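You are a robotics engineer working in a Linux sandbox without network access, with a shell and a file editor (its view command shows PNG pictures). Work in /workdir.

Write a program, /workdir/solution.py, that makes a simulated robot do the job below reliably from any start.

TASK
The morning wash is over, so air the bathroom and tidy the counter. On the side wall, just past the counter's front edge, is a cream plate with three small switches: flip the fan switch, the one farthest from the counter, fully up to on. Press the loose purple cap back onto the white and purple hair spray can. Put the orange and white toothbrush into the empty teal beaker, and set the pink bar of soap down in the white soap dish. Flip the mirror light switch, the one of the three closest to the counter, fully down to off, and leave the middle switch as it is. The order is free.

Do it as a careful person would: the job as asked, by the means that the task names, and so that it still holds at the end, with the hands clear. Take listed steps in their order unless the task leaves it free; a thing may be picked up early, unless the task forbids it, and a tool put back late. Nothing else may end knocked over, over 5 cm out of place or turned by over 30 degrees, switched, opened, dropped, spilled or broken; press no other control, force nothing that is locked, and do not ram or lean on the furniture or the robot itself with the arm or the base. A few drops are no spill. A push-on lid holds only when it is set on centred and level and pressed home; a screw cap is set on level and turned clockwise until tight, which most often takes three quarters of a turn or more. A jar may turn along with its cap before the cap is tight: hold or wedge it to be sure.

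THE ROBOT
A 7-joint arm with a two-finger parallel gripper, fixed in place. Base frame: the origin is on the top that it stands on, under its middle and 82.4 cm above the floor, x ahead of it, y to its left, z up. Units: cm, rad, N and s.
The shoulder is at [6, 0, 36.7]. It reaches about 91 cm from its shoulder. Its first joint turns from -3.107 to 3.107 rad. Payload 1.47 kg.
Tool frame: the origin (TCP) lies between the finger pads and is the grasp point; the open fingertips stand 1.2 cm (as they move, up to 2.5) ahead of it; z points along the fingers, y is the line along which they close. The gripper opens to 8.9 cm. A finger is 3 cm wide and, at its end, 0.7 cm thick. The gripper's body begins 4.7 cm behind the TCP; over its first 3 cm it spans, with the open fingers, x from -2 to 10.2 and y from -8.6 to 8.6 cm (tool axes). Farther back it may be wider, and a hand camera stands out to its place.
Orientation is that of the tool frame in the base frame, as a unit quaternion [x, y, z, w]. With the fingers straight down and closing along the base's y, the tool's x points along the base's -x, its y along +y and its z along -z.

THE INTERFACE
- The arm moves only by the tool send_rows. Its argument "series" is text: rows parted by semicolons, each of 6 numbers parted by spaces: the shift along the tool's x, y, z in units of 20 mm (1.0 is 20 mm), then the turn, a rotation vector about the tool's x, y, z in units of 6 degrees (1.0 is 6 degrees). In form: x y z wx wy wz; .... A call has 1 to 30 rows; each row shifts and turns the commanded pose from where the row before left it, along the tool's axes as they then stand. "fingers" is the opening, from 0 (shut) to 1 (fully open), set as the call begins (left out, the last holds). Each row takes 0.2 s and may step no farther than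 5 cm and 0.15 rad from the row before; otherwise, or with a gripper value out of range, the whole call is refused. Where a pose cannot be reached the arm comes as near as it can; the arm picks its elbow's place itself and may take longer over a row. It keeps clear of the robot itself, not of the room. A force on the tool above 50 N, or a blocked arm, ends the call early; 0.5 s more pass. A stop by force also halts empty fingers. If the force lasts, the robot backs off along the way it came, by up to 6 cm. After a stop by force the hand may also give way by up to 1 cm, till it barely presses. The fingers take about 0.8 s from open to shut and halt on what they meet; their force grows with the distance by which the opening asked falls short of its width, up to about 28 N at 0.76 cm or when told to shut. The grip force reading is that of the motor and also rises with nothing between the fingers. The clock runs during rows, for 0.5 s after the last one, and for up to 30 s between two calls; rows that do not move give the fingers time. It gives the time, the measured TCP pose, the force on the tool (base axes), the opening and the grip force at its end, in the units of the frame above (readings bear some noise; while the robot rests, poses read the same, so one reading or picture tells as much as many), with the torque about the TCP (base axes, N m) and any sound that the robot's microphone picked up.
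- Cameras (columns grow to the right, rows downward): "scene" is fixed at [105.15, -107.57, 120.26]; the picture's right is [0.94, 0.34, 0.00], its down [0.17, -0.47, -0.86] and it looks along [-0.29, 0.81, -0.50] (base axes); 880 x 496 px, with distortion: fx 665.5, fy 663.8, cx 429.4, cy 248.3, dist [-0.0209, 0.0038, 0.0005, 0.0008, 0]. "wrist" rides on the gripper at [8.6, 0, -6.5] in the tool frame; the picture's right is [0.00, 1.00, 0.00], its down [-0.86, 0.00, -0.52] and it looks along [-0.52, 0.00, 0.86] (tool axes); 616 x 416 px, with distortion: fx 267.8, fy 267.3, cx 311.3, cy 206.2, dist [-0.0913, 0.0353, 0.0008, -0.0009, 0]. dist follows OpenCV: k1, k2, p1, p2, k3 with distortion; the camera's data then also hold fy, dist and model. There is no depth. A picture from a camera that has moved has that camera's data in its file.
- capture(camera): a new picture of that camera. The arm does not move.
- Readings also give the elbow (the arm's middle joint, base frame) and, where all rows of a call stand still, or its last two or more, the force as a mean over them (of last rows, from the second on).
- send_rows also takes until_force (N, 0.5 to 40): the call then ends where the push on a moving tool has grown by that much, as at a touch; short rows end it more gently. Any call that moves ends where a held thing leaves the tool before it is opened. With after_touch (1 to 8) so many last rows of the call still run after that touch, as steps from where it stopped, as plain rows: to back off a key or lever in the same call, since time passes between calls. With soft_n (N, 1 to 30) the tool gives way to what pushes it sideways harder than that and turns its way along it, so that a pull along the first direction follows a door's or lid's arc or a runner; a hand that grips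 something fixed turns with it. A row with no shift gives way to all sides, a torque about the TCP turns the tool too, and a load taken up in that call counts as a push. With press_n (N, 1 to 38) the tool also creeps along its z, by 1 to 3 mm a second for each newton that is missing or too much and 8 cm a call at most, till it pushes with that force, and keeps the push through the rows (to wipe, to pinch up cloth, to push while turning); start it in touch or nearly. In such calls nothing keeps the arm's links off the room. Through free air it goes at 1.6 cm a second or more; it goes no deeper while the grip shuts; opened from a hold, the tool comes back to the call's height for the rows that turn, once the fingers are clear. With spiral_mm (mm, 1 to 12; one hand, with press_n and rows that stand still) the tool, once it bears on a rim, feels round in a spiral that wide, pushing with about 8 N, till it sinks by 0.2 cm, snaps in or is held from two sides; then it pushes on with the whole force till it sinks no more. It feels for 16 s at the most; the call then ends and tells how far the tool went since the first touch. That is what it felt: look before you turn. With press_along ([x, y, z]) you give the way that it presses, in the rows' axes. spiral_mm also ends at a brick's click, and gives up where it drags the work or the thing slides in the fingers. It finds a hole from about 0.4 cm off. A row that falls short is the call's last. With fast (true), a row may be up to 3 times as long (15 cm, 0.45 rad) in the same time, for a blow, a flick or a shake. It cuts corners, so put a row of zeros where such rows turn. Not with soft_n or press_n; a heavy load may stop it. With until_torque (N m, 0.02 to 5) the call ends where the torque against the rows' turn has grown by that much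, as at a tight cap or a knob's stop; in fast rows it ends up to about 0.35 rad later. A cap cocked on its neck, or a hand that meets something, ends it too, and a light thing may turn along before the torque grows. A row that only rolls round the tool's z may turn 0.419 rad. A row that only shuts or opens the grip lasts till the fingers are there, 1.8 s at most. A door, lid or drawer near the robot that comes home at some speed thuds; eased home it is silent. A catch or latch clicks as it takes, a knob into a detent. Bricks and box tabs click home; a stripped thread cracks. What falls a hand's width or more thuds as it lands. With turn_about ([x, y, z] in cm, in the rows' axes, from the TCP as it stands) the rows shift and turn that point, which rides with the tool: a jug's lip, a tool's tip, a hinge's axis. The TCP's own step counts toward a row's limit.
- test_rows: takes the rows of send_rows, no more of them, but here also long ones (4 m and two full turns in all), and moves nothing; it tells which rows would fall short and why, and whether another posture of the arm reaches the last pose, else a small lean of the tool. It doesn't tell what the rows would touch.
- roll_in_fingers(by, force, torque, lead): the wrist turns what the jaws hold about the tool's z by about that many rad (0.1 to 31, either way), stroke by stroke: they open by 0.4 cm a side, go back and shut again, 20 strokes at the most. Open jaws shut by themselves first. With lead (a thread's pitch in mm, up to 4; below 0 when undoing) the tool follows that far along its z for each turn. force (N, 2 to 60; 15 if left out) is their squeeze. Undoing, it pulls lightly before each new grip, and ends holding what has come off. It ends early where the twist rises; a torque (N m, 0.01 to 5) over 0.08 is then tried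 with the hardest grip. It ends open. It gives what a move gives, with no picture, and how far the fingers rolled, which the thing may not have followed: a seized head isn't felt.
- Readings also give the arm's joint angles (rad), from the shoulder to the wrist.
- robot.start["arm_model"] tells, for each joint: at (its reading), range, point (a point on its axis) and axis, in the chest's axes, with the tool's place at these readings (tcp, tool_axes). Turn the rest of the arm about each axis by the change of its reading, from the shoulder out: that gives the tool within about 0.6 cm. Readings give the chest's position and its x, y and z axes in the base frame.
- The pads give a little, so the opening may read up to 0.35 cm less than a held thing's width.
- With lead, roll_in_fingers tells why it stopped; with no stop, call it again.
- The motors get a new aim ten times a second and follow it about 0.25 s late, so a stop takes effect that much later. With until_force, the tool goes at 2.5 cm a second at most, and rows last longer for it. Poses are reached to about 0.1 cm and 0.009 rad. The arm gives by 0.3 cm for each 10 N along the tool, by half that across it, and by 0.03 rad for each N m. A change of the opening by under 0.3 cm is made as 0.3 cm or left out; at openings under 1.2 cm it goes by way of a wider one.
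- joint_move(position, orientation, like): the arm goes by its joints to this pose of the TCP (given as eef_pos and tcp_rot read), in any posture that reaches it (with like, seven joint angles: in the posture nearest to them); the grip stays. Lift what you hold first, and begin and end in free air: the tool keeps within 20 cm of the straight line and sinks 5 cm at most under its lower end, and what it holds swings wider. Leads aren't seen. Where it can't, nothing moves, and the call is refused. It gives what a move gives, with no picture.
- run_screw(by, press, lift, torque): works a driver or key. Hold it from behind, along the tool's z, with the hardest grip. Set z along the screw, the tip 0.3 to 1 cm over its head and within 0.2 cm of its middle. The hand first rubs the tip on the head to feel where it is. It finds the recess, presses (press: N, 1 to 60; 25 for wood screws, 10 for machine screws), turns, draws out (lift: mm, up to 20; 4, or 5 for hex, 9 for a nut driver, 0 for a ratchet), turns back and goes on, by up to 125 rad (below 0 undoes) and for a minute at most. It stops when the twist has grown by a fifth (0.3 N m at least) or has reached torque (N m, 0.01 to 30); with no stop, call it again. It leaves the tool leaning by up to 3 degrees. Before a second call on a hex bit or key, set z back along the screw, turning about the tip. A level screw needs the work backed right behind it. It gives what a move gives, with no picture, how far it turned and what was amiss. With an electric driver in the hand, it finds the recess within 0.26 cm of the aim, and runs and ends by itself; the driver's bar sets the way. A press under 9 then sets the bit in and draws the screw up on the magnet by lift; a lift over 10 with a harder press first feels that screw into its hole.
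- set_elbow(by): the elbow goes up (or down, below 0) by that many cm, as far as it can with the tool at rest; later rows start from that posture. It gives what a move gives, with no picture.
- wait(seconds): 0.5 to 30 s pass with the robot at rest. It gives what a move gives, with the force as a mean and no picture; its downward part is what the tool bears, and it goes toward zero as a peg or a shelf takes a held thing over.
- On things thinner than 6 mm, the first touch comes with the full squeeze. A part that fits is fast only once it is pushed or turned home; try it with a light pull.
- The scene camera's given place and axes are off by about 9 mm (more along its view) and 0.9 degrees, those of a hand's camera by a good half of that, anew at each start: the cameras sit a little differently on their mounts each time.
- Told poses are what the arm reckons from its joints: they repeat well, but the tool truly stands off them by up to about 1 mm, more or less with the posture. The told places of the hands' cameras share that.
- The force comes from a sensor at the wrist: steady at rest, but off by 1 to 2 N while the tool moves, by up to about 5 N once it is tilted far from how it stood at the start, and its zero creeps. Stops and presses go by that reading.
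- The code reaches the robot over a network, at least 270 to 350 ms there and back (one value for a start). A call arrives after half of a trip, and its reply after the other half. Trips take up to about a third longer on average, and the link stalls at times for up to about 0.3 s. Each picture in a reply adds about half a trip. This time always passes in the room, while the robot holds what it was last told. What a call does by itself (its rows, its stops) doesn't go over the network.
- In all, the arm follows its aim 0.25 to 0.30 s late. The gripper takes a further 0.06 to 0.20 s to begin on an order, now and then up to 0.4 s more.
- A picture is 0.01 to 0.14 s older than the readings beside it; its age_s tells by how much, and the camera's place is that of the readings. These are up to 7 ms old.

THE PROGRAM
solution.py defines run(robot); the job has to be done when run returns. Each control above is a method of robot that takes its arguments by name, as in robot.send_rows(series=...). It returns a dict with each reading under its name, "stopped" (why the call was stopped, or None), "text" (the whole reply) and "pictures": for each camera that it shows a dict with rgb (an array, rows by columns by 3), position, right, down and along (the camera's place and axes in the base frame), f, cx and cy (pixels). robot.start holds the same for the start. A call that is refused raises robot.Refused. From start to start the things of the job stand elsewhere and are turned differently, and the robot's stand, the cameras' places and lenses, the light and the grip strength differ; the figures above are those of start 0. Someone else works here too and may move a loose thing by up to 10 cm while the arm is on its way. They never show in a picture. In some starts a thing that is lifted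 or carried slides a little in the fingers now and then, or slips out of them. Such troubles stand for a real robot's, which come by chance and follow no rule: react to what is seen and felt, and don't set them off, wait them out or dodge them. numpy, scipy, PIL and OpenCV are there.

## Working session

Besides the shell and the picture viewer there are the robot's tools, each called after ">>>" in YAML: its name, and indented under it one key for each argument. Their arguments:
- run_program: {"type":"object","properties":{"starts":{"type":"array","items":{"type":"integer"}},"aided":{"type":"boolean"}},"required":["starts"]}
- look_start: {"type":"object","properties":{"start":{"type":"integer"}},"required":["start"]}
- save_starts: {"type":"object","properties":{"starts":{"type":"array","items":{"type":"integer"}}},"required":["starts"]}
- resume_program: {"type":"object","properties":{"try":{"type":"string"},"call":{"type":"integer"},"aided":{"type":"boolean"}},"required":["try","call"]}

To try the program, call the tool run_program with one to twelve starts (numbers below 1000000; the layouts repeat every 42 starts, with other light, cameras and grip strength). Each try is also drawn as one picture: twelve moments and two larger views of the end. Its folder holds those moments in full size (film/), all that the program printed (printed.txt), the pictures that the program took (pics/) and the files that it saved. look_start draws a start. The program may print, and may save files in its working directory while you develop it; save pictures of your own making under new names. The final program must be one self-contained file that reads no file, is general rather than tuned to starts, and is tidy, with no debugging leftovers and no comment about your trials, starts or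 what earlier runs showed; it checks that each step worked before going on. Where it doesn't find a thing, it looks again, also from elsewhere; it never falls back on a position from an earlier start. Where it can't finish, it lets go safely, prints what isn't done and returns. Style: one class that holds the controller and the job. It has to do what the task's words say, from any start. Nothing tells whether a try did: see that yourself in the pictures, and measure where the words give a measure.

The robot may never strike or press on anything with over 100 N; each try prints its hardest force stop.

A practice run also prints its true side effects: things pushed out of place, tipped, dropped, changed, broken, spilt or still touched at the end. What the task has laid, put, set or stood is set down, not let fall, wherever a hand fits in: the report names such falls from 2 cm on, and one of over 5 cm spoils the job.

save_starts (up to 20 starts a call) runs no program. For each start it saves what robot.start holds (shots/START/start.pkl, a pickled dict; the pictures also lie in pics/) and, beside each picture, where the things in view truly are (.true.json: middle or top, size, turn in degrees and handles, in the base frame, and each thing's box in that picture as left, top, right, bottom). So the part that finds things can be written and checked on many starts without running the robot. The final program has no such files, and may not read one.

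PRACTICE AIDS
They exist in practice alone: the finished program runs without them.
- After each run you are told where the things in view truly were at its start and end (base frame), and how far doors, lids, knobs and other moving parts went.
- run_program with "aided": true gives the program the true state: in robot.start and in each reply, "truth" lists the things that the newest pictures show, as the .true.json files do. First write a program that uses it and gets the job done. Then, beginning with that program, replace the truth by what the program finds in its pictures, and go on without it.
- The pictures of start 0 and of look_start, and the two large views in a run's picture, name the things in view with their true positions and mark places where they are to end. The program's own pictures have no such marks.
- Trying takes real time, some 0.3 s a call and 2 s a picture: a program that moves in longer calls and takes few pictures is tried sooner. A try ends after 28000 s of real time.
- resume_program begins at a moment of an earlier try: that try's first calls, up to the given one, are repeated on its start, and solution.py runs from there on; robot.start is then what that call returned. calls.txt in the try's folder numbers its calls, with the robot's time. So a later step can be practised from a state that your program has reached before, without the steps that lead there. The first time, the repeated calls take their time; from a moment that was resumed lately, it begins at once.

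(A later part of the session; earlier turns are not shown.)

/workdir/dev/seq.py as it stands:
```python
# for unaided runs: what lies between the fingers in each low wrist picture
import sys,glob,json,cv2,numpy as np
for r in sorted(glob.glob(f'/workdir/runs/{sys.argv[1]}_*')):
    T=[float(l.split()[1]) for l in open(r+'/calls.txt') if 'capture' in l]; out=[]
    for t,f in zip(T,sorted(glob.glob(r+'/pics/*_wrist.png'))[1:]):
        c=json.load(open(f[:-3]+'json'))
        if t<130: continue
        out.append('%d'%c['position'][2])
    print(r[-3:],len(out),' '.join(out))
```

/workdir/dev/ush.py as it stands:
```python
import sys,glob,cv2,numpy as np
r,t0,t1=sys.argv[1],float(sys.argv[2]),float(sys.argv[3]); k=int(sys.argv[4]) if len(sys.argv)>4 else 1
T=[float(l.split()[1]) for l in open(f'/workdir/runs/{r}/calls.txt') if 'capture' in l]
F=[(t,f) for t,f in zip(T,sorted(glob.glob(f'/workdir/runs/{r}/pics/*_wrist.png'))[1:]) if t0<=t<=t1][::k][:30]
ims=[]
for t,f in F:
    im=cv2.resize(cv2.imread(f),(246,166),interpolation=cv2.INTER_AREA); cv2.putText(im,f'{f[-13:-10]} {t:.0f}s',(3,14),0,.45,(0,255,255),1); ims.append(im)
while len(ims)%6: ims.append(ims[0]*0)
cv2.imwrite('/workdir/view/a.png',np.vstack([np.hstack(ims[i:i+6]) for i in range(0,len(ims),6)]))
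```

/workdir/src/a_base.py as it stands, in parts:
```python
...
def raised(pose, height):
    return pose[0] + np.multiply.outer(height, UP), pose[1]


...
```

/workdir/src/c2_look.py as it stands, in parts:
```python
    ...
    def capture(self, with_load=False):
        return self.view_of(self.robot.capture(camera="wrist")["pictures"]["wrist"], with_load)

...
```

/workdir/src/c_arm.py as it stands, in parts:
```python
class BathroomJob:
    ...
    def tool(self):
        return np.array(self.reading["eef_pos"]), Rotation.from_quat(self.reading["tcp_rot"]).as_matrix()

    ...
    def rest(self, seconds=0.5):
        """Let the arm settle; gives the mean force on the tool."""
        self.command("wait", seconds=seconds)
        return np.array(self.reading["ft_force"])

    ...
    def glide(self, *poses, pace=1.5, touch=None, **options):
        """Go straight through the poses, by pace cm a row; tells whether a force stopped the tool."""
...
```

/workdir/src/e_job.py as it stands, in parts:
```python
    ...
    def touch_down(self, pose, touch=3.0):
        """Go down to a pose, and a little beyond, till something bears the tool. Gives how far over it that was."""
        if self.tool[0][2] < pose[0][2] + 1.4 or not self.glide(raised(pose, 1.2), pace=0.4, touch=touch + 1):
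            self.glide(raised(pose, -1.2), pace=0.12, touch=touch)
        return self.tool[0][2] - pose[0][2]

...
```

>>> run_program:
  starts: [234,235,236,237,238,239,240,241,242,243,244,245]
  aided: false

```text
start 234: the program ran to its end; ended at 483 s after 272 calls; force stops 0; side effects: none; picture: runs/069_start234/film.png
truly, at the start (base frame, cm): fan switch middle [84.9, 33.1, 32.0], turned to -26.0 degrees (shut -26.0, open 26.0); hair spray can middle [45.7, 40.6, 7.7], turned 17.0 degrees; toothbrush middle [58.2, 40.2, 0.8], turned 64.0 degrees; tooth beaker middle [37.8, 47.4, 5.0], turned 79.0 degrees; bar of soap middle [38.0, 21.7, 1.5], turned 99.0 degrees; soap dish middle [25.5, 31.1, 1.2], turned 45.0 degrees; mirror light switch middle [78.4, 39.6, 33.2], turned to 26.0 degrees (shut -26.0, open 26.0); refill cap middle [-9.5, 44.9, 18.9], turned 39.0 degrees
truly, at the end (base frame, cm): fan switch middle [84.9, 33.1, 33.2], turned to 26.0 degrees (shut -26.0, open 26.0); hair spray can middle [45.7, 40.6, 7.7], turned 17.0 degrees; toothbrush middle [36.9, 42.3, 9.0], turned 78.0 degrees; tooth beaker middle [36.5, 40.5, 5.0], turned 80.0 degrees; bar of soap middle [25.6, 31.3, 2.4], turned 45.0 degrees; soap dish middle [25.5, 31.1, 1.2], turned 45.0 degrees; mirror light switch middle [78.4, 39.6, 32.0], turned to -25.9 degrees (shut -26.0, open 26.0); lid middle [45.7, 40.6, 14.4], turned 66.0 degrees; hairbrush middle [16.9, 37.5, 2.0], turned 49.0 degrees; hair dryer middle [4.2, 49.0, 2.6], turned -9.0 degrees; hair dryer cord middle [24.4, 64.7, 1.8]; dryer nozzle middle [3.4, 36.9, 2.8], turned -9.0 degrees; hair dryer plug middle [43.8, 72.1, 19.6], turned -45.0 degrees; hair dryer switch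 middle [3.0, 51.9, 2.3], slid to -0.0 (shut 0.0, open 3.0); top right drawer middle [37.5, 48.7, -15.2], slid to 0.0 (shut 0.0, open 42.0)
truly, parts that move: fan switch turns from -26 (shut) to 26 (open) degrees: -26 at the start, -26 to 26 on the way, 26 at the end; mirror light switch turns from -26 (shut) to 26 (open) degrees: 26 at the start, -25.9 to 26 on the way, -25.9 at the end; ceiling light switch turns from -26 (shut) to 26 (open) degrees: 26 at the start, 26 to 26 on the way, 26 at the end; top right drawer slides from 0 (shut) to 420 (open) mm: 0 at the start, 0 to 0 on the way, 0 at the end; right cupboard door turns from 0 (shut) to 105 (open) degrees: 0 at the start, 0 to 0 on the way, 0 at the end; hair dryer switch slides from 0 (shut) to 30 (open) mm: -0 at the start, -0 to -0 on the way, -0 at the end; toothbrush button slides from 0 (shut) to 2 (open) mm: -0 at the start, -0 to -0 on the way, -0 at the end; middle right drawer slides from 0 (shut) to 420 (open) mm: 0 at the start, 0 to 0 on the way, 0 at the end
The job is done.

start 235: the program ran to its end; ended at 757 s after 413 calls; force stops 0; side effects: none; picture: runs/069_start235/film.png
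truly, at the start (base frame, cm): fan switch middle [93.4, -36.6, 32.0], turned to -26.0 degrees (shut -26.0, open 26.0); hair spray can middle [78.2, -6.3, 7.7], turned -39.0 degrees; toothbrush middle [54.0, -10.6, 0.8], turned 5.0 degrees; tooth beaker middle [69.2, -6.7, 5.0], turned -99.0 degrees; bar of soap middle [28.0, 5.0, 1.5], turned -21.0 degrees; soap dish middle [50.0, 4.0, 1.2], turned 0.0 degrees; mirror light switch middle [93.4, -27.4, 33.2], turned to 26.0 degrees (shut -26.0, open 26.0)
truly, at the end (base frame, cm): fan switch middle [93.4, -36.6, 33.2], turned to 26.0 degrees (shut -26.0, open 26.0); hair spray can middle [70.1, 7.9, 7.7], turned -1.0 degrees; toothbrush middle [54.0, -10.6, 0.8], turned 5.0 degrees; tooth beaker middle [69.2, -6.7, 5.0], turned -99.0 degrees; bar of soap middle [50.2, 4.1, 2.4], turned -1.0 degrees; soap dish middle [50.0, 4.0, 1.2], turned 0.0 degrees; mirror light switch middle [93.4, -27.4, 32.0], turned to -26.0 degrees (shut -26.0, open 26.0); lid middle [70.1, 7.9, 14.4], turned 18.0 degrees; hair dryer plug middle [92.0, 20.0, 19.6], turned -90.0 degrees; hair dryer cord middle [73.0, 28.5, 1.8]; hairbrush middle [48.5, 14.6, 2.0], turned 4.0 degrees; hair dryer middle [47.6, 31.6, 2.6], turned -54.0 degrees; top right drawer middle [70.9, 7.9, -15.2], slid to 0.0 (shut 0.0, open 42.0); toothbrush charger plug middle [92.0, 40.0, 19.6], turned -90.0 degrees; hair dryer switch middle [48.8, 34.6, 2.3], slid to -0.0 (shut 0.0, open 3.0); toothbrush charger cord middle [85.2, 42.8, 7.4]
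truly, parts that move: fan switch turns from -26 (shut) to 26 (open) degrees: -26 at the start, -26 to 26 on the way, 26 at the end; mirror light switch turns from -26 (shut) to 26 (open) degrees: 26 at the start, -26 to 26 on the way, -26 at the end; hair dryer switch slides from 0 (shut) to 30 (open) mm: -0 at the start, -0 to -0 on the way, -0 at the end; ceiling light switch turns from -26 (shut) to 26 (open) degrees: 26 at the start, 26 to 26 on the way, 26 at the end; top right drawer slides from 0 (shut) to 420 (open) mm: 0 at the start, 0 to 0 on the way, 0 at the end; middle right drawer slides from 0 (shut) to 420 (open) mm: 0 at the start, 0 to 0 on the way, 0 at the end; shampoo bottle flip lid turns from 0 (shut) to 150 (open) degrees: -0 at the start, -0 to -0 on the way, -0 at the end
Not done: the soap is not in its dish: the brush is no longer where it was.
Not done: the cap is not on the can: there is no spot to lay the cap down.
Not done: the toothbrush is not in the beaker: there is no spot to lay the cap down.

start 236: the program ran to its end; ended at 517 s after 285 calls; force stops 0; side effects: none; picture: runs/069_start236/film.png
truly, at the start (base frame, cm): fan switch middle [84.9, 19.0, 32.0], turned to -26.0 degrees (shut -26.0, open 26.0); hair spray can middle [57.0, 30.0, 7.7], turned 165.0 degrees; toothbrush middle [45.5, 17.2, 0.8], turned 171.0 degrees; tooth beaker middle [35.8, 27.3, 5.0], turned -42.0 degrees; bar of soap middle [16.9, -12.0, 1.5], turned 113.0 degrees; soap dish middle [22.3, 6.3, 1.2], turned -107.0 degrees; mirror light switch middle [78.4, 25.5, 33.2], turned to 26.0 degrees (shut -26.0, open 26.0)
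truly, at the end (base frame, cm): fan switch middle [84.9, 19.0, 33.2], turned to 26.0 degrees (shut -26.0, open 26.0); hair spray can middle [57.1, 29.9, 7.7], turned 165.0 degrees; toothbrush middle [34.9, 25.7, 9.0], turned -119.0 degrees; tooth beaker middle [35.8, 27.3, 5.0], turned -42.0 degrees; bar of soap middle [22.3, 6.2, 2.5], turned -107.0 degrees; soap dish middle [22.3, 6.3, 1.2], turned -107.0 degrees; mirror light switch middle [78.4, 25.5, 32.0], turned to -25.9 degrees (shut -26.0, open 26.0); lid middle [57.1, 29.9, 14.4], turned 36.0 degrees; hairbrush middle [16.9, 23.4, 2.0], turned 49.0 degrees; hair dryer middle [4.2, 34.8, 2.6], turned -9.0 degrees; hair dryer plug middle [43.8, 57.9, 19.6], turned -45.0 degrees; hair dryer cord middle [24.4, 50.6, 1.8]; dryer nozzle middle [3.4, 22.8, 2.8], turned -9.0 degrees; hair dryer switch middle [3.0, 37.8, 2.3], slid to -0.0 (shut 0.0, open 3.0); top right drawer middle [37.5, 34.6, -15.2], slid to 0.0 (shut 0.0, open 42.0)
truly, parts that move: fan switch turns from -26 (shut) to 26 (open) degrees: -26 at the start, -26 to 26 on the way, 26 at the end; mirror light switch turns from -26 (shut) to 26 (open) degrees: 26 at the start, -25.9 to 26 on the way, -25.9 at the end; ceiling light switch turns from -26 (shut) to 26 (open) degrees: 26 at the start, 26 to 26 on the way, 26 at the end; top right drawer slides from 0 (shut) to 420 (open) mm: 0 at the start, 0 to 0 on the way, 0 at the end; hair dryer switch slides from 0 (shut) to 30 (open) mm: -0 at the start, -0 to -0 on the way, -0 at the end; left cupboard door turns from 0 (shut) to 105 (open) degrees: 0 at the start, 0 to 0 on the way, 0 at the end; right cupboard door turns from 0 (shut) to 105 (open) degrees: 0 at the start, 0 to 0 on the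 way, 0 at the end; middle right drawer slides from 0 (shut) to 420 (open) mm: 0 at the start, 0 to 0 on the way, 0 at the end
The job is done.

start 237: the program ran to its end; ended at 424 s after 238 calls; force stops 0; side effects: none; picture: runs/069_start237/film.png
truly, at the start (base frame, cm): fan switch middle [83.4, -36.6, 32.0], turned to -26.0 degrees (shut -26.0, open 26.0); hair spray can middle [78.4, -4.0, 7.7], turned -112.0 degrees; toothbrush middle [63.3, -9.0, 0.8], turned 164.0 degrees; tooth beaker middle [59.3, 5.8, 5.0], turned 4.0 degrees; bar of soap middle [25.4, -5.4, 1.5], turned -19.0 degrees; soap dish middle [39.7, -6.9, 1.2], turned 30.0 degrees; mirror light switch middle [83.4, -27.4, 33.2], turned to 26.0 degrees (shut -26.0, open 26.0)
truly, at the end (base frame, cm): hair spray can middle [78.4, -4.1, 7.7], turned -112.0 degrees; toothbrush middle [58.5, 7.4, 9.0], turned 118.0 degrees; tooth beaker middle [59.3, 5.8, 5.0], turned 4.0 degrees; bar of soap middle [39.8, -6.7, 2.4], turned 30.0 degrees; soap dish middle [39.7, -6.9, 1.2], turned 30.0 degrees; mirror light switch middle [83.4, -27.4, 32.0], turned to -26.0 degrees (shut -26.0, open 26.0); hairbrush middle [38.5, 14.6, 2.0], turned 4.0 degrees; lid middle [78.4, -4.1, 14.4], turned -118.0 degrees; hair dryer middle [37.6, 31.6, 2.6], turned -54.0 degrees; hair dryer cord middle [63.0, 28.5, 1.8]; hair dryer plug middle [82.0, 20.0, 19.6], turned -90.0 degrees; hair dryer switch middle [38.8, 34.6, 2.3], slid to -0.0 (shut 0.0, open 3.0); top right drawer middle [60.9, 7.9, -15.2], slid to 0.0 (shut 0.0, open 42.0); toothbrush head middle [64.0, 48.7, 20.4], turned 0.0 degrees; soap refill bottle middle [25.0, 38.5, 9.8], turned -6.0 degrees
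truly, parts that move: fan switch turns from -26 (shut) to 26 (open) degrees: -26 at the start, -26 to 26 on the way, 26 at the end; mirror light switch turns from -26 (shut) to 26 (open) degrees: 26 at the start, -26 to 26 on the way, -26 at the end; hair dryer switch slides from 0 (shut) to 30 (open) mm: -0 at the start, -0 to -0 on the way, -0 at the end; top right drawer slides from 0 (shut) to 420 (open) mm: 0 at the start, 0 to 0 on the way, 0 at the end; ceiling light switch turns from -26 (shut) to 26 (open) degrees: 26 at the start, 26 to 26 on the way, 26 at the end; right cupboard door turns from 0 (shut) to 105 (open) degrees: 0 at the start, 0 to 0 on the way, 0 at the end; toothbrush button slides from 0 (shut) to 2 (open) mm: -0 at the start, -0 to -0 on the way, -0 at the end; middle right drawer slides from 0 (shut) to 420 (open) mm: 0 at the start, 0 to 0 on the way, 0 at the end
The job is done.

start 238: the program ran to its end; ended at 482 s after 261 calls; force stops 0; side effects: none; picture: runs/069_start238/film.png
truly, at the start (base frame, cm): fan switch middle [88.4, 29.6, 32.0], turned to -26.0 degrees (shut -26.0, open 26.0); hair spray can middle [64.1, 37.3, 7.7], turned 131.0 degrees; toothbrush middle [51.2, 36.8, 0.8], turned 119.0 degrees; tooth beaker middle [39.0, 35.2, 5.0], turned -72.0 degrees; bar of soap middle [28.9, 10.2, 1.5], turned -166.0 degrees; soap dish middle [29.0, 27.6, 1.2], turned 45.0 degrees; mirror light switch middle [81.9, 36.1, 33.2], turned to 26.0 degrees (shut -26.0, open 26.0)
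truly, at the end (base frame, cm): fan switch middle [88.4, 29.6, 33.2], turned to 26.0 degrees (shut -26.0, open 26.0); hair spray can middle [64.2, 37.2, 7.7], turned 131.0 degrees; toothbrush middle [37.4, 34.4, 9.0], turned -155.0 degrees; tooth beaker middle [39.0, 35.2, 5.0], turned -72.0 degrees; bar of soap middle [28.9, 27.6, 2.4], turned 43.0 degrees; soap dish middle [29.0, 27.6, 1.2], turned 45.0 degrees; mirror light switch middle [81.9, 36.1, 32.0], turned to -26.0 degrees (shut -26.0, open 26.0); hairbrush middle [20.4, 34.0, 2.0], turned 49.0 degrees; lid middle [64.2, 37.2, 14.4], turned 26.0 degrees; hair dryer middle [7.8, 45.4, 2.6], turned -9.0 degrees; dryer nozzle middle [6.9, 33.4, 2.8], turned -9.0 degrees; hair dryer cord middle [27.9, 61.2, 1.8]; hair dryer plug middle [47.4, 68.6, 19.6], turned -45.0 degrees; top right drawer middle [41.0, 45.2, -15.2], slid to 0.0 (shut 0.0, open 42.0); hair dryer switch middle [6.5, 48.4, 2.3], slid to -0.0 (shut 0.0, open 3.0)
truly, parts that move: fan switch turns from -26 (shut) to 26 (open) degrees: -26 at the start, -26 to 26 on the way, 26 at the end; mirror light switch turns from -26 (shut) to 26 (open) degrees: 26 at the start, -26 to 26 on the way, -26 at the end; hair dryer switch slides from 0 (shut) to 30 (open) mm: -0 at the start, -0 to -0 on the way, -0 at the end; ceiling light switch turns from -26 (shut) to 26 (open) degrees: 26 at the start, 26 to 26 on the way, 26 at the end; top right drawer slides from 0 (shut) to 420 (open) mm: 0 at the start, 0 to 0 on the way, 0 at the end; right cupboard door turns from 0 (shut) to 105 (open) degrees: 0 at the start, 0 to 0 on the way, 0 at the end; middle right drawer slides from 0 (shut) to 420 (open) mm: 0 at the start, 0 to 0 on the way, 0 at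 the end; toothbrush button slides from 0 (shut) to 2 (open) mm: -0 at the start, -0 to -0 on the way, -0 at the end
The job is done.

start 239: the program ran to its end; ended at 441 s after 243 calls; force stops 0; side effects: none; picture: runs/069_start239/film.png
truly, at the start (base frame, cm): fan switch middle [73.4, -46.6, 32.0], turned to -26.0 degrees (shut -26.0, open 26.0); hair spray can middle [60.0, -18.3, 7.7], turned 29.0 degrees; toothbrush middle [51.6, -15.3, 0.8], turned 79.0 degrees; tooth beaker middle [43.1, -10.7, 5.0], turned 81.0 degrees; bar of soap middle [1.8, -19.9, 1.5], turned 112.0 degrees; soap dish middle [26.3, -20.2, 1.2], turned 178.0 degrees; mirror light switch middle [73.4, -37.4, 33.2], turned to 26.0 degrees (shut -26.0, open 26.0)
truly, at the end (base frame, cm): fan switch middle [73.4, -46.6, 33.2], turned to 26.0 degrees (shut -26.0, open 26.0); hair spray can middle [60.1, -18.4, 7.7], turned 30.0 degrees; toothbrush middle [41.8, -9.4, 9.0], turned 137.0 degrees; tooth beaker middle [43.1, -10.7, 5.0], turned 80.0 degrees; bar of soap middle [26.4, -20.2, 2.4], turned 179.0 degrees; soap dish middle [26.3, -20.2, 1.2], turned 178.0 degrees; mirror light switch middle [73.4, -37.4, 32.0], turned to -26.0 degrees (shut -26.0, open 26.0); lid middle [60.1, -18.4, 14.4], turned -9.0 degrees; hairbrush middle [28.5, 4.6, 2.0], turned 4.0 degrees; hair dryer middle [27.6, 21.6, 2.6], turned -54.0 degrees; hair dryer plug middle [72.0, 10.0, 19.6], turned -90.0 degrees; hair dryer cord middle [53.0, 18.5, 1.8]; dryer nozzle middle [18.5, 13.7, 2.8], turned -54.0 degrees; top right drawer middle [50.9, -2.1, -15.2], slid to 0.0 (shut 0.0, open 42.0); hair dryer switch middle [28.8, 24.6, 2.3], slid to -0.0 (shut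 0.0, open 3.0)
truly, parts that move: fan switch turns from -26 (shut) to 26 (open) degrees: -26 at the start, -26 to 26 on the way, 26 at the end; mirror light switch turns from -26 (shut) to 26 (open) degrees: 26 at the start, -26 to 26 on the way, -26 at the end; hair dryer switch slides from 0 (shut) to 30 (open) mm: -0 at the start, -0 to -0 on the way, -0 at the end; toothbrush button slides from 0 (shut) to 2 (open) mm: -0 at the start, -0 to -0 on the way, -0 at the end; ceiling light switch turns from -26 (shut) to 26 (open) degrees: 26 at the start, 26 to 26 on the way, 26 at the end; top right drawer slides from 0 (shut) to 420 (open) mm: 0 at the start, 0 to 0 on the way, 0 at the end; right cupboard door turns from 0 (shut) to 105 (open) degrees: 0 at the start, 0 to 0 on the way, 0 at the end; left cupboard door turns from 0 (shut) to 105 (open) degrees: 0 at the start, 0 to 0 on the way, 0 at the end
The job is done.

start 240: the program ran to its end; ended at 749 s after 421 calls; force stops 0; side effects: none; picture: runs/069_start240/film.png
truly, at the start (base frame, cm): fan switch middle [83.4, -36.6, 32.0], turned to -26.0 degrees (shut -26.0, open 26.0); hair spray can middle [80.3, -0.8, 7.7], turned 38.0 degrees; toothbrush middle [61.2, -5.0, 0.8], turned 131.0 degrees; tooth beaker middle [59.9, 10.4, 5.0], turned 172.0 degrees; bar of soap middle [31.7, -7.7, 1.5], turned -125.0 degrees; soap dish middle [40.0, 4.0, 1.2], turned 0.0 degrees; mirror light switch middle [83.4, -27.4, 33.2], turned to 26.0 degrees (shut -26.0, open 26.0)
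truly, at the end (base frame, cm): fan switch middle [83.4, -36.6, 33.2], turned to 26.0 degrees (shut -26.0, open 26.0); hair spray can middle [80.3, -0.7, 7.7], turned 38.0 degrees; toothbrush middle [59.6, 12.3, 9.0], turned 101.0 degrees; tooth beaker middle [59.8, 10.5, 5.0], turned 175.0 degrees; bar of soap middle [40.1, 4.0, 2.4], turned 179.0 degrees; soap dish middle [40.0, 4.0, 1.2], turned 0.0 degrees; mirror light switch middle [83.4, -27.4, 32.0], turned to -26.0 degrees (shut -26.0, open 26.0); hair dryer plug middle [82.0, 20.0, 19.6], turned -90.0 degrees; lid middle [80.3, -0.7, 14.4], turned -40.0 degrees; hair dryer cord middle [63.0, 28.5, 1.8]; hairbrush middle [38.5, 14.6, 2.0], turned 4.0 degrees; hair dryer middle [37.6, 31.6, 2.6], turned -54.0 degrees; toothbrush head middle [64.0, 48.7, 20.4], turned 0.0 degrees; hair dryer switch middle [38.8, 34.6, 2.3], slid to -0.0 (shut 0.0, open 3.0); toothbrush charger cord middle [75.2, 42.8, 7.4]; dryer nozzle middle [28.5, 23.7, 2.8], turned -54.0 degrees
truly, parts that move: fan switch turns from -26 (shut) to 26 (open) degrees: -26 at the start, -26 to 26 on the way, 26 at the end; mirror light switch turns from -26 (shut) to 26 (open) degrees: 26 at the start, -26 to 26 on the way, -26 at the end; hair dryer switch slides from 0 (shut) to 30 (open) mm: -0 at the start, -0 to -0 on the way, -0 at the end; ceiling light switch turns from -26 (shut) to 26 (open) degrees: 26 at the start, 26 to 26 on the way, 26 at the end; top right drawer slides from 0 (shut) to 420 (open) mm: 0 at the start, 0 to 0 on the way, 0 at the end; right cupboard door turns from 0 (shut) to 105 (open) degrees: 0 at the start, 0 to 0 on the way, 0 at the end; toothbrush button slides from 0 (shut) to 2 (open) mm: -0 at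 the start, -0 to -0 on the way, -0 at the end; middle right drawer slides from 0 (shut) to 420 (open) mm: 0 at the start, 0 to 0 on the way, 0 at the end
The job is done.

start 241: the program ran to its end; ended at 459 s after 258 calls; force stops 0; side effects: none; picture: runs/069_start241/film.png
truly, at the start (base frame, cm): fan switch middle [93.4, -36.6, 32.0], turned to -26.0 degrees (shut -26.0, open 26.0); hair spray can middle [66.3, 7.0, 7.7], turned 58.0 degrees; toothbrush middle [54.6, -4.6, 0.8], turned -160.0 degrees; tooth beaker middle [89.0, -3.6, 5.0], turned -87.0 degrees; bar of soap middle [21.7, -10.7, 1.5], turned -38.0 degrees; soap dish middle [28.7, 10.9, 1.2], turned 87.0 degrees; mirror light switch middle [93.4, -27.4, 33.2], turned to 26.0 degrees (shut -26.0, open 26.0)
truly, at the end (base frame, cm): fan switch middle [93.4, -36.6, 33.2], turned to 25.9 degrees (shut -26.0, open 26.0); hair spray can middle [66.2, 7.0, 7.7], turned 57.0 degrees; toothbrush middle [90.6, -4.5, 9.0], turned -35.0 degrees; tooth beaker middle [89.0, -3.6, 5.0], turned -87.0 degrees; bar of soap middle [28.7, 10.9, 2.4], turned 86.0 degrees; soap dish middle [28.7, 10.9, 1.2], turned 87.0 degrees; mirror light switch middle [93.4, -27.4, 32.0], turned to -26.0 degrees (shut -26.0, open 26.0); lid middle [66.2, 7.0, 14.4], turned 0.0 degrees; hair dryer plug middle [92.0, 20.0, 19.6], turned -90.0 degrees; ceiling light switch middle [93.4, -32.0, 33.2], turned to 26.0 degrees (shut -26.0, open 26.0); hair dryer cord middle [73.0, 28.5, 1.8]; hairbrush middle [48.5, 14.6, 2.0], turned 4.0 degrees; top right drawer middle [70.9, 7.9, -15.2], slid to 0.0 (shut 0.0, open 42.0)
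truly, parts that move: fan switch turns from -26 (shut) to 26 (open) degrees: -26 at the start, -26 to 26 on the way, 25.9 at the end; mirror light switch turns from -26 (shut) to 26 (open) degrees: 26 at the start, -26 to 26 on the way, -26 at the end; hair dryer switch slides from 0 (shut) to 30 (open) mm: -0 at the start, -0 to -0 on the way, -0 at the end; ceiling light switch turns from -26 (shut) to 26 (open) degrees: 26 at the start, 26 to 26 on the way, 26 at the end; top right drawer slides from 0 (shut) to 420 (open) mm: 0 at the start, 0 to 0 on the way, 0 at the end; right cupboard door turns from 0 (shut) to 105 (open) degrees: 0 at the start, 0 to 0 on the way, 0 at the end; shampoo bottle flip lid turns from 0 (shut) to 150 (open) degrees: -0 at the start, -0 to -0 on the way, -0 at the end; middle right drawer slides from 0 (shut) to 420 (open) mm: 0 at the start, 0 to 0 on the way, 0 at the end
The job is done.

start 242: the program ran to its end; ended at 535 s after 292 calls; force stops 0; side effects: none; picture: runs/069_start242/film.png
truly, at the start (base frame, cm): fan switch middle [84.9, 33.1, 32.0], turned to -26.0 degrees (shut -26.0, open 26.0); hair spray can middle [59.2, 52.2, 7.7], turned -145.0 degrees; toothbrush middle [50.0, 33.9, 0.8], turned -145.0 degrees; tooth beaker middle [39.5, 48.6, 5.0], turned -141.0 degrees; bar of soap middle [20.4, 7.1, 1.5], turned 120.0 degrees; soap dish middle [27.2, 23.0, 1.2], turned -53.0 degrees; mirror light switch middle [78.4, 39.6, 33.2], turned to 26.0 degrees (shut -26.0, open 26.0)
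truly, at the end (base frame, cm): fan switch middle [84.9, 33.1, 33.2], turned to 26.0 degrees (shut -26.0, open 26.0); hair spray can middle [59.2, 52.3, 7.7], turned -145.0 degrees; toothbrush middle [37.7, 48.9, 9.0], turned 164.0 degrees; tooth beaker middle [39.5, 48.6, 5.0], turned -141.0 degrees; bar of soap middle [26.9, 23.1, 2.4], turned -53.0 degrees; soap dish middle [27.2, 23.0, 1.2], turned -53.0 degrees; mirror light switch middle [78.4, 39.6, 32.0], turned to -26.0 degrees (shut -26.0, open 26.0); lid middle [59.2, 52.3, 14.4], turned 175.0 degrees; hairbrush middle [16.9, 37.5, 2.0], turned 49.0 degrees; hair dryer plug middle [43.8, 72.1, 19.6], turned -45.0 degrees; hair dryer cord middle [24.4, 64.7, 1.8]; hair dryer middle [4.2, 49.0, 2.6], turned -9.0 degrees; dryer nozzle middle [3.4, 36.9, 2.8], turned -9.0 degrees; hair dryer switch middle [3.0, 51.9, 2.3], slid to -0.0 (shut 0.0, open 3.0)
truly, parts that move: fan switch turns from -26 (shut) to 26 (open) degrees: -26 at the start, -26 to 26 on the way, 26 at the end; mirror light switch turns from -26 (shut) to 26 (open) degrees: 26 at the start, -26 to 26 on the way, -26 at the end; ceiling light switch turns from -26 (shut) to 26 (open) degrees: 26 at the start, 26 to 26 on the way, 26 at the end; hair dryer switch slides from 0 (shut) to 30 (open) mm: -0 at the start, -0 to -0 on the way, -0 at the end; toothbrush button slides from 0 (shut) to 2 (open) mm: -0 at the start, -0 to -0 on the way, -0 at the end
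The job is done.

start 243: the program ran to its end; ended at 436 s after 233 calls; force stops 0; side effects: none; picture: runs/069_start243/film.png
truly, at the start (base frame, cm): fan switch middle [92.0, 40.2, 32.0], turned to -26.0 degrees (shut -26.0, open 26.0); hair spray can middle [67.9, 51.6, 7.7], turned 99.0 degrees; toothbrush middle [48.7, 29.7, 0.8], turned 56.0 degrees; tooth beaker middle [41.0, 43.9, 5.0], turned -125.0 degrees; bar of soap middle [33.5, 36.3, 1.5], turned 89.0 degrees; soap dish middle [22.2, 18.7, 1.2], turned -169.0 degrees; mirror light switch middle [85.5, 46.7, 33.2], turned to 26.0 degrees (shut -26.0, open 26.0)
truly, at the end (base frame, cm): fan switch middle [92.0, 40.2, 33.2], turned to 25.6 degrees (shut -26.0, open 26.0); hair spray can middle [68.0, 51.6, 7.7], turned 99.0 degrees; toothbrush middle [42.0, 45.4, 9.0], turned 56.0 degrees; tooth beaker middle [40.9, 43.9, 5.0], turned -125.0 degrees; bar of soap middle [22.2, 18.6, 2.4], turned -169.0 degrees; soap dish middle [22.2, 18.6, 1.2], turned -170.0 degrees; mirror light switch middle [85.5, 46.7, 32.0], turned to -26.0 degrees (shut -26.0, open 26.0); hairbrush middle [24.0, 44.6, 2.0], turned 49.0 degrees; lid middle [68.0, 51.6, 14.4], turned 34.0 degrees; hair dryer middle [11.3, 56.0, 2.6], turned -9.0 degrees; dryer nozzle middle [10.4, 44.0, 2.8], turned -9.0 degrees; hair dryer cord middle [31.5, 71.8, 1.8]; hair dryer switch middle [10.1, 59.0, 2.3], slid to -0.0 (shut 0.0, open 3.0); hair dryer plug middle [50.9, 79.2, 19.6], turned -45.0 degrees; top right drawer middle [44.6, 55.8, -15.2], slid to 0.0 (shut 0.0, open 42.0); refill cap middle [-2.5, 52.0, 18.9], turned 39.0 degrees
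truly, parts that move: fan switch turns from -26 (shut) to 26 (open) degrees: -26 at the start, -26 to 26 on the way, 25.6 at the end; mirror light switch turns from -26 (shut) to 26 (open) degrees: 26 at the start, -26 to 26 on the way, -26 at the end; ceiling light switch turns from -26 (shut) to 26 (open) degrees: 26 at the start, 26 to 26 on the way, 26 at the end; top right drawer slides from 0 (shut) to 420 (open) mm: 0 at the start, 0 to 0 on the way, 0 at the end; hair dryer switch slides from 0 (shut) to 30 (open) mm: -0 at the start, -0 to -0 on the way, -0 at the end; right cupboard door turns from 0 (shut) to 105 (open) degrees: 0 at the start, 0 to 0 on the way, 0 at the end; middle right drawer slides from 0 (shut) to 420 (open) mm: 0 at the start, 0 to 0 on the way, 0 at the end
The job is done.

start 244: the program ran to its end; ended at 541 s after 303 calls; force stops 0; side effects: none; picture: runs/069_start244/film.png
truly, at the start (base frame, cm): fan switch middle [92.0, 40.2, 32.0], turned to -26.0 degrees (shut -26.0, open 26.0); hair spray can middle [66.3, 55.2, 7.7], turned 134.0 degrees; toothbrush middle [42.8, 33.9, 0.8], turned 33.0 degrees; tooth beaker middle [46.0, 52.4, 5.0], turned -124.0 degrees; bar of soap middle [23.2, 17.2, 1.5], turned -104.0 degrees; soap dish middle [32.5, 38.2, 1.2], turned 45.0 degrees; mirror light switch middle [85.5, 46.7, 33.2], turned to 26.0 degrees (shut -26.0, open 26.0)
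truly, at the end (base frame, cm): fan switch middle [92.0, 40.2, 33.2], turned to 25.9 degrees (shut -26.0, open 26.0); hair spray can middle [66.3, 55.1, 7.7], turned 134.0 degrees; toothbrush middle [47.1, 53.9, 9.0], turned 58.0 degrees; tooth beaker middle [46.0, 52.4, 5.0], turned -124.0 degrees; bar of soap middle [32.7, 38.1, 2.4], turned -135.0 degrees; soap dish middle [32.5, 38.2, 1.2], turned 45.0 degrees; mirror light switch middle [85.5, 46.7, 32.0], turned to -26.0 degrees (shut -26.0, open 26.0); lid middle [66.3, 55.1, 14.4], turned 49.0 degrees; hairbrush middle [24.0, 44.6, 2.0], turned 49.0 degrees; hair dryer plug middle [50.9, 79.2, 19.6], turned -45.0 degrees; hair dryer cord middle [31.5, 71.8, 1.8]; hair dryer middle [11.3, 56.0, 2.6], turned -9.0 degrees; top right drawer middle [44.6, 55.8, -15.2], slid to 0.0 (shut 0.0, open 42.0); dryer nozzle middle [10.4, 44.0, 2.8], turned -9.0 degrees; hair dryer switch middle [10.1, 59.0, 2.3], slid to -0.0 (shut 0.0, open 3.0)
truly, parts that move: fan switch turns from -26 (shut) to 26 (open) degrees: -26 at the start, -26 to 25.9 on the way, 25.9 at the end; mirror light switch turns from -26 (shut) to 26 (open) degrees: 26 at the start, -26 to 26 on the way, -26 at the end; hair dryer switch slides from 0 (shut) to 30 (open) mm: -0 at the start, -0 to -0 on the way, -0 at the end; ceiling light switch turns from -26 (shut) to 26 (open) degrees: 26 at the start, 26 to 26 on the way, 26 at the end; right cupboard door turns from 0 (shut) to 105 (open) degrees: 0 at the start, 0 to 0 on the way, 0 at the end; top right drawer slides from 0 (shut) to 420 (open) mm: 0 at the start, 0 to 0 on the way, 0 at the end; middle right drawer slides from 0 (shut) to 420 (open) mm: 0 at the start, 0 to 0 on the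 way, 0 at the end
The job is done.

start 245: the program ran to its end; ended at 434 s after 243 calls; force stops 0; side effects: none; picture: runs/069_start245/film.png
truly, at the start (base frame, cm): fan switch middle [88.4, 29.6, 32.0], turned to -26.0 degrees (shut -26.0, open 26.0); hair spray can middle [40.9, 32.8, 7.7], turned -167.0 degrees; toothbrush middle [32.2, 10.7, 0.8], turned 92.0 degrees; tooth beaker middle [45.1, 41.9, 5.0], turned 45.0 degrees; bar of soap middle [22.6, -0.2, 1.5], turned -52.0 degrees; soap dish middle [29.0, 27.6, 1.2], turned 45.0 degrees; mirror light switch middle [81.9, 36.1, 33.2], turned to 26.0 degrees (shut -26.0, open 26.0)
truly, at the end (base frame, cm): fan switch middle [88.4, 29.6, 33.2], turned to 26.0 degrees (shut -26.0, open 26.0); hair spray can middle [40.9, 32.5, 7.7], turned -167.0 degrees; toothbrush middle [43.2, 42.2, 9.0], turned 160.0 degrees; tooth beaker middle [45.1, 41.9, 5.0], turned 45.0 degrees; bar of soap middle [29.2, 27.6, 2.4], turned -135.0 degrees; soap dish middle [29.0, 27.6, 1.2], turned 45.0 degrees; mirror light switch middle [81.9, 36.1, 32.0], turned to -25.9 degrees (shut -26.0, open 26.0); lid middle [40.9, 32.5, 14.4], turned 58.0 degrees; hairbrush middle [20.4, 34.0, 2.0], turned 49.0 degrees; hair dryer plug middle [47.4, 68.6, 19.6], turned -45.0 degrees; hair dryer cord middle [27.9, 61.2, 1.8]; hair dryer middle [7.8, 45.4, 2.6], turned -9.0 degrees; top right drawer middle [41.0, 45.2, -15.2], slid to 0.0 (shut 0.0, open 42.0); dryer nozzle middle [6.9, 33.4, 2.8], turned -9.0 degrees; hair dryer switch middle [6.5, 48.4, 2.3], slid to -0.0 (shut 0.0, open 3.0)
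truly, parts that move: fan switch turns from -26 (shut) to 26 (open) degrees: -26 at the start, -26 to 26 on the way, 26 at the end; mirror light switch turns from -26 (shut) to 26 (open) degrees: 26 at the start, -25.9 to 26 on the way, -25.9 at the end; hair dryer switch slides from 0 (shut) to 30 (open) mm: -0 at the start, -0 to -0 on the way, -0 at the end; ceiling light switch turns from -26 (shut) to 26 (open) degrees: 26 at the start, 26 to 26 on the way, 26 at the end; top right drawer slides from 0 (shut) to 420 (open) mm: 0 at the start, 0 to 0 on the way, 0 at the end; right cupboard door turns from 0 (shut) to 105 (open) degrees: 0 at the start, 0 to 0 on the way, 0 at the end; middle right drawer slides from 0 (shut) to 420 (open) mm: 0 at the start, 0 to 0 on the way, 0 at the end
The job is done.
```

```bash
cd /workdir; python3 dev/seq.py 069; python3 dev/ush.py 069_start235 195 760; cat runs/069_start235/printed.txt
```

```text
234 25 39 29 19 14 30 20 15 33 28 18 33 30 20 15 30 28 28 33 28 17 13 26 19 8 33
235 45 39 23 13 8 24 14 9 33 30 20 16 30 28 28 30 30 20 30 21 30 21 31 20 30 20 30 20 30 21 30 20 30 21 31 20 30 20 30 20 30 20 30 20 30 20
236 29 39 21 11 6 32 23 13 8 24 14 9 32 29 19 32 29 19 14 29 27 27 32 27 17 12 25 18 7 32
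237 22 39 26 16 11 27 17 12 33 27 17 13 27 25 25 33 31 21 15 29 22 11 33
238 22 39 27 17 12 28 18 13 33 29 19 14 29 27 27 33 31 21 17 32 24 13 33
239 22 39 24 14 9 25 15 10 33 29 19 14 29 27 27 33 32 22 17 34 26 15 33
240 52 39 27 17 12 28 18 13 33 26 16 11 33 33 33 33 33 33 33 33 24 14 9 32 22 32 22 23 13 8 32 22 33 33 33 33 33 33 33 26 16 11 26 24 24 33 28 18 13 26 19 8 33
241 26 39 23 13 8 33 23 13 8 24 14 9 33 31 21 16 31 29 29 33 31 20 16 30 22 10 33
242 28 39 32 22 17 32 22 33 26 16 11 27 17 12 33 27 17 12 27 25 25 33 30 20 16 29 22 10 33
243 22 39 27 17 12 28 18 13 33 33 23 18 33 30 30 33 25 15 10 44 37 25 33
244 34 39 23 13 8 24 14 9 33 32 22 17 32 22 33 33 33 33 33 33 33 33 23 17 33 30 30 33 25 15 10 44 37 25 32
245 22 39 30 21 15 31 21 16 33 28 18 13 28 26 26 33 31 21 16 29 22 11 33
Not done: the soap is not in its dish: the brush is no longer where it was.
Not done: the cap is not on the can: there is no spot to lay the cap down.
Not done: the toothbrush is not in the beaker: there is no spot to lay the cap down.
```

View /workdir/runs/069_start235/film.png

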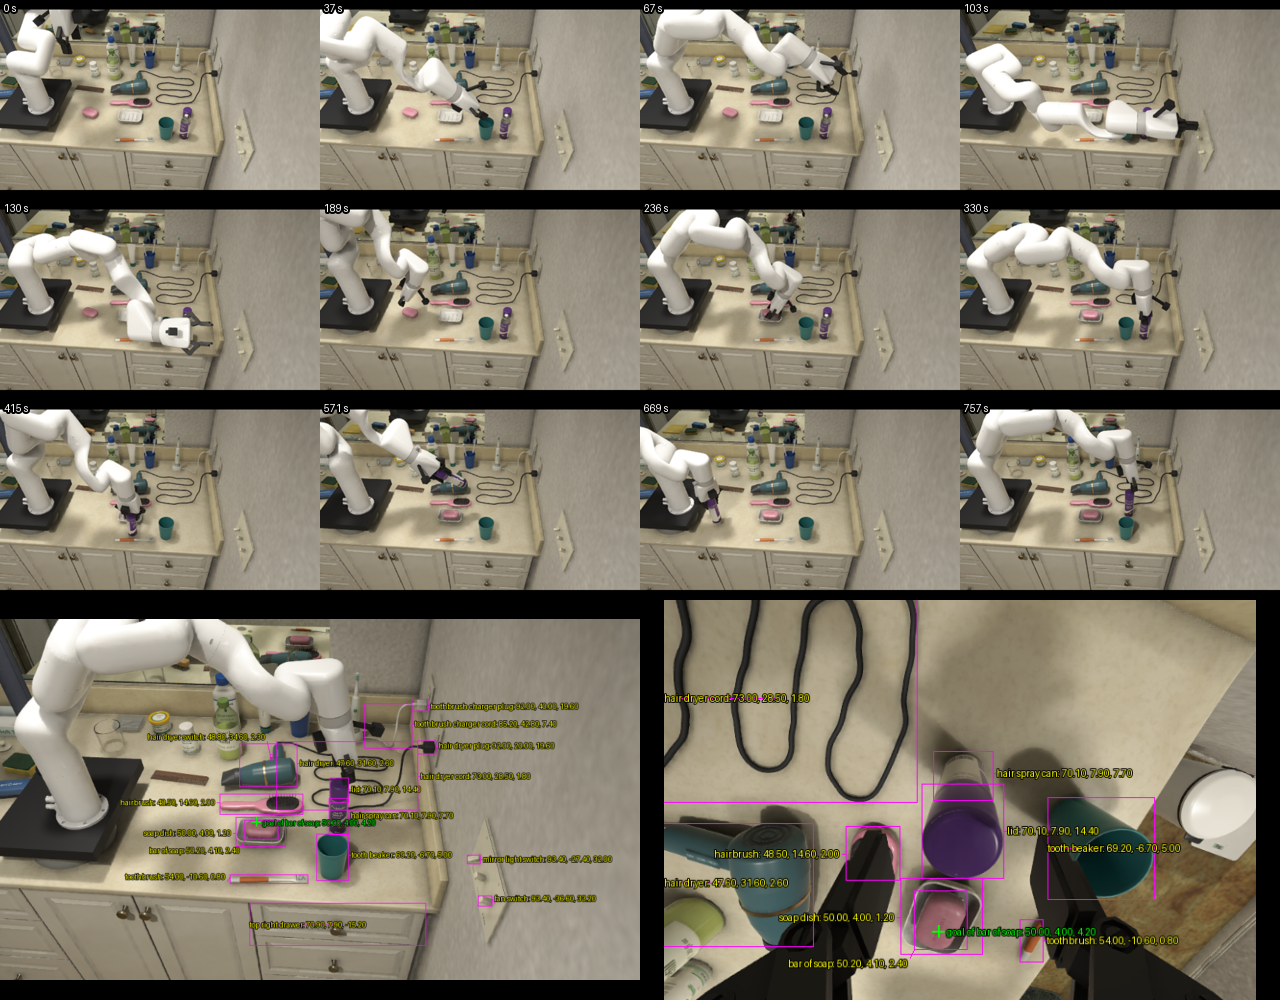

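View /workdir/view/a.png

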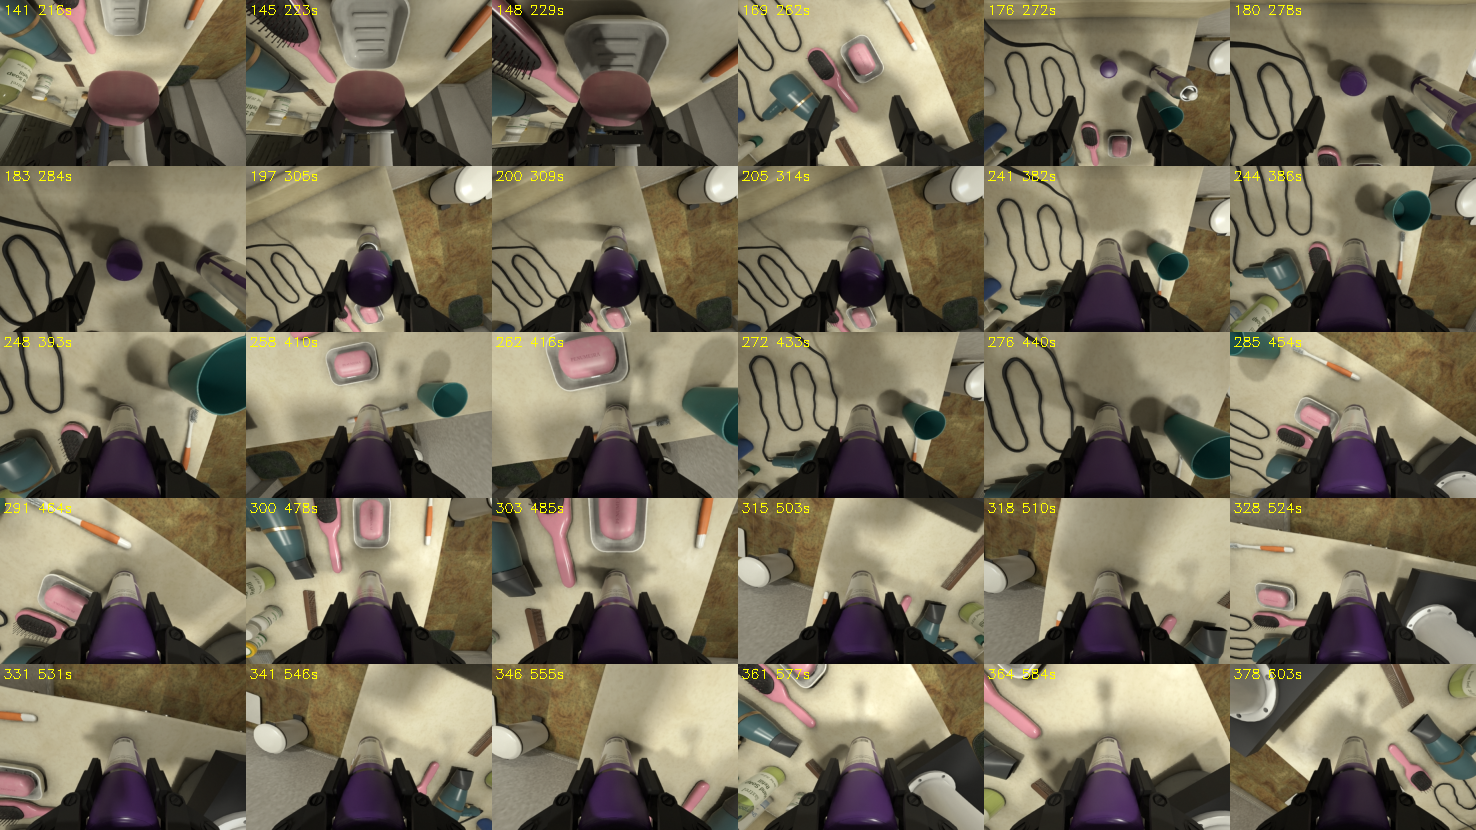

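```bash
cd /workdir && awk '$2>308 && $2<395' runs/069_start235/calls.txt | tr '\n' ';'; grep -n "def press_cap" -A14 src/e_job.py; grep -h " lifted \| weight \| locked \| lift " runs/068*/notes.txt | head; grep -n "note(" src/e_job.py
```

```text
165 308.4 s wait;166 308.8 s capture;167 310.4 s send_rows;168 311.7 s wait;169 314.1 s wait;170 314.4 s capture;171 316.5 s wait;172 319.1 s send_rows;173 320.4 s wait;174 324.0 s send_rows;175 325.4 s wait;176 330.4 s send_rows;177 331.8 s wait;178 333.9 s send_rows;179 335.4 s wait;180 337.7 s wait;181 339.4 s send_rows;182 340.7 s wait;183 345.6 s send_rows;184 347.1 s wait;185 349.1 s send_rows;186 350.4 s wait;187 352.8 s wait;188 354.3 s send_rows;189 355.7 s wait;190 360.6 s send_rows;191 362.0 s wait;192 364.1 s send_rows;193 365.5 s wait;194 367.8 s wait;195 369.2 s send_rows;196 370.5 s wait;197 372.6 s send_rows;198 374.0 s wait;199 376.0 s send_rows;200 377.4 s wait;201 379.6 s joint_move;202 381.0 s wait;203 381.5 s capture;204 384.4 s joint_move;205 385.8 s wait;206 386.1 s capture;207 391.5 s send_rows;208 392.9 s wait;209 393.2 s capture;228:    def press_cap(self, load):
229-        """Press the cap home; once it is fast, the can comes along when the cap is lifted a little."""
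230-        for push in (16, 23, 30):
231-            self.glide(raised(self.tool, -3), pace=0.15, touch=push)
232-            self.glide(raised(self.tool, 1.2), pace=0.2)
233-            self.cap_locked = self.note("weight", load - self.rest(1.5)[2]) > 0.55
234-            self.touch_down(raised(self.tool, -0.6), 2.5)
235-            if self.cap_locked:
236-                return
237-        raise Setback("the cap did not lock on the can")
238-
239-    # ---- The switches ----
240-
241-    def lever_push(self, lever, way):
242-        """The tool's pose that has the shut fingers' edge on a level with the lever's pivot; None if out of reach."""
259 weight 2.0
252 weight 1.6
252 weight 1.5
250 weight 1.4
131 weight 1.4
134 weight 1.4
34:        elif abs(self.note("touch", self.touch_down(compose(start, hold)))) > 0.6:
38:        self.note("gap", self.gap)
72:            if self.note("relief", self.rest(1.5)[2] - load) > 0.15:
87:        if self.note("down", self.touch_down(self.tool_for(goal))) > 2.5:
126:                self.note("dragged", quality, share, shift)
164:                self.note("again", str(setback))
198:        if not -0.6 < self.note("off", off) < sag + 0.95:
222:            self.note("rim", off, np.cross(UP, twist))
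233:            self.cap_locked = self.note("weight", load - self.rest(1.5)[2]) > 0.55
286:        self.note("stretch", np.linalg.norm(compose(self.tool, (corner, np.eye(3)))[0] - SHOULDER))
334:                trouble = self.note("SETBACK", str(setback))
```

```bash
cd /workdir && cat src/a_base.py src/b_see.py src/c_arm.py src/c2_look.py src/d_plan.py src/e_job.py > solution.py && cat >> solution.py <<'E'

np.set_printoptions(precision=2,suppress=True,linewidth=170)
class T(BathroomJob):
    def note(s,*a): return a[-1]
    def show(s,tag):
        c=s.robot.capture(camera='wrist'); p,R=s.tool; r=s.reading
        o={t['name']:t for t in c['truth'] if t['name'] in('lid','hair spray can') and np.linalg.norm(np.array(t['centre'])-p)<20}
        print(tag,'tcp',p,'gap',r['opening'],r['gripper_force'],'F',r['ft_force'],'lid',o['lid']['centre'],o['lid']['tilt'],'can',o.get('hair spray can',{}).get('centre'))
def run(robot):
    st=robot.start
    if 'wrist' not in st.get('pictures',{}): robot.start={**st,'pictures':robot.capture(camera='wrist')['pictures']}
    j=T(robot); j.rest(1.5); j.show('start'); print(j.tool[1][:,2])
    for push in (16,23,30):
        stopped=j.glide(raised(j.tool,-3),pace=0.15,touch=push); j.show('pressed %d %s'%(push,stopped))
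        j.glide(raised(j.tool,1.2),pace=0.2); j.rest(1.5); j.show('lifted')
        j.touch_down(raised(j.tool,-0.6),2.5); j.show('down')
E
```

```text
(no output)
```

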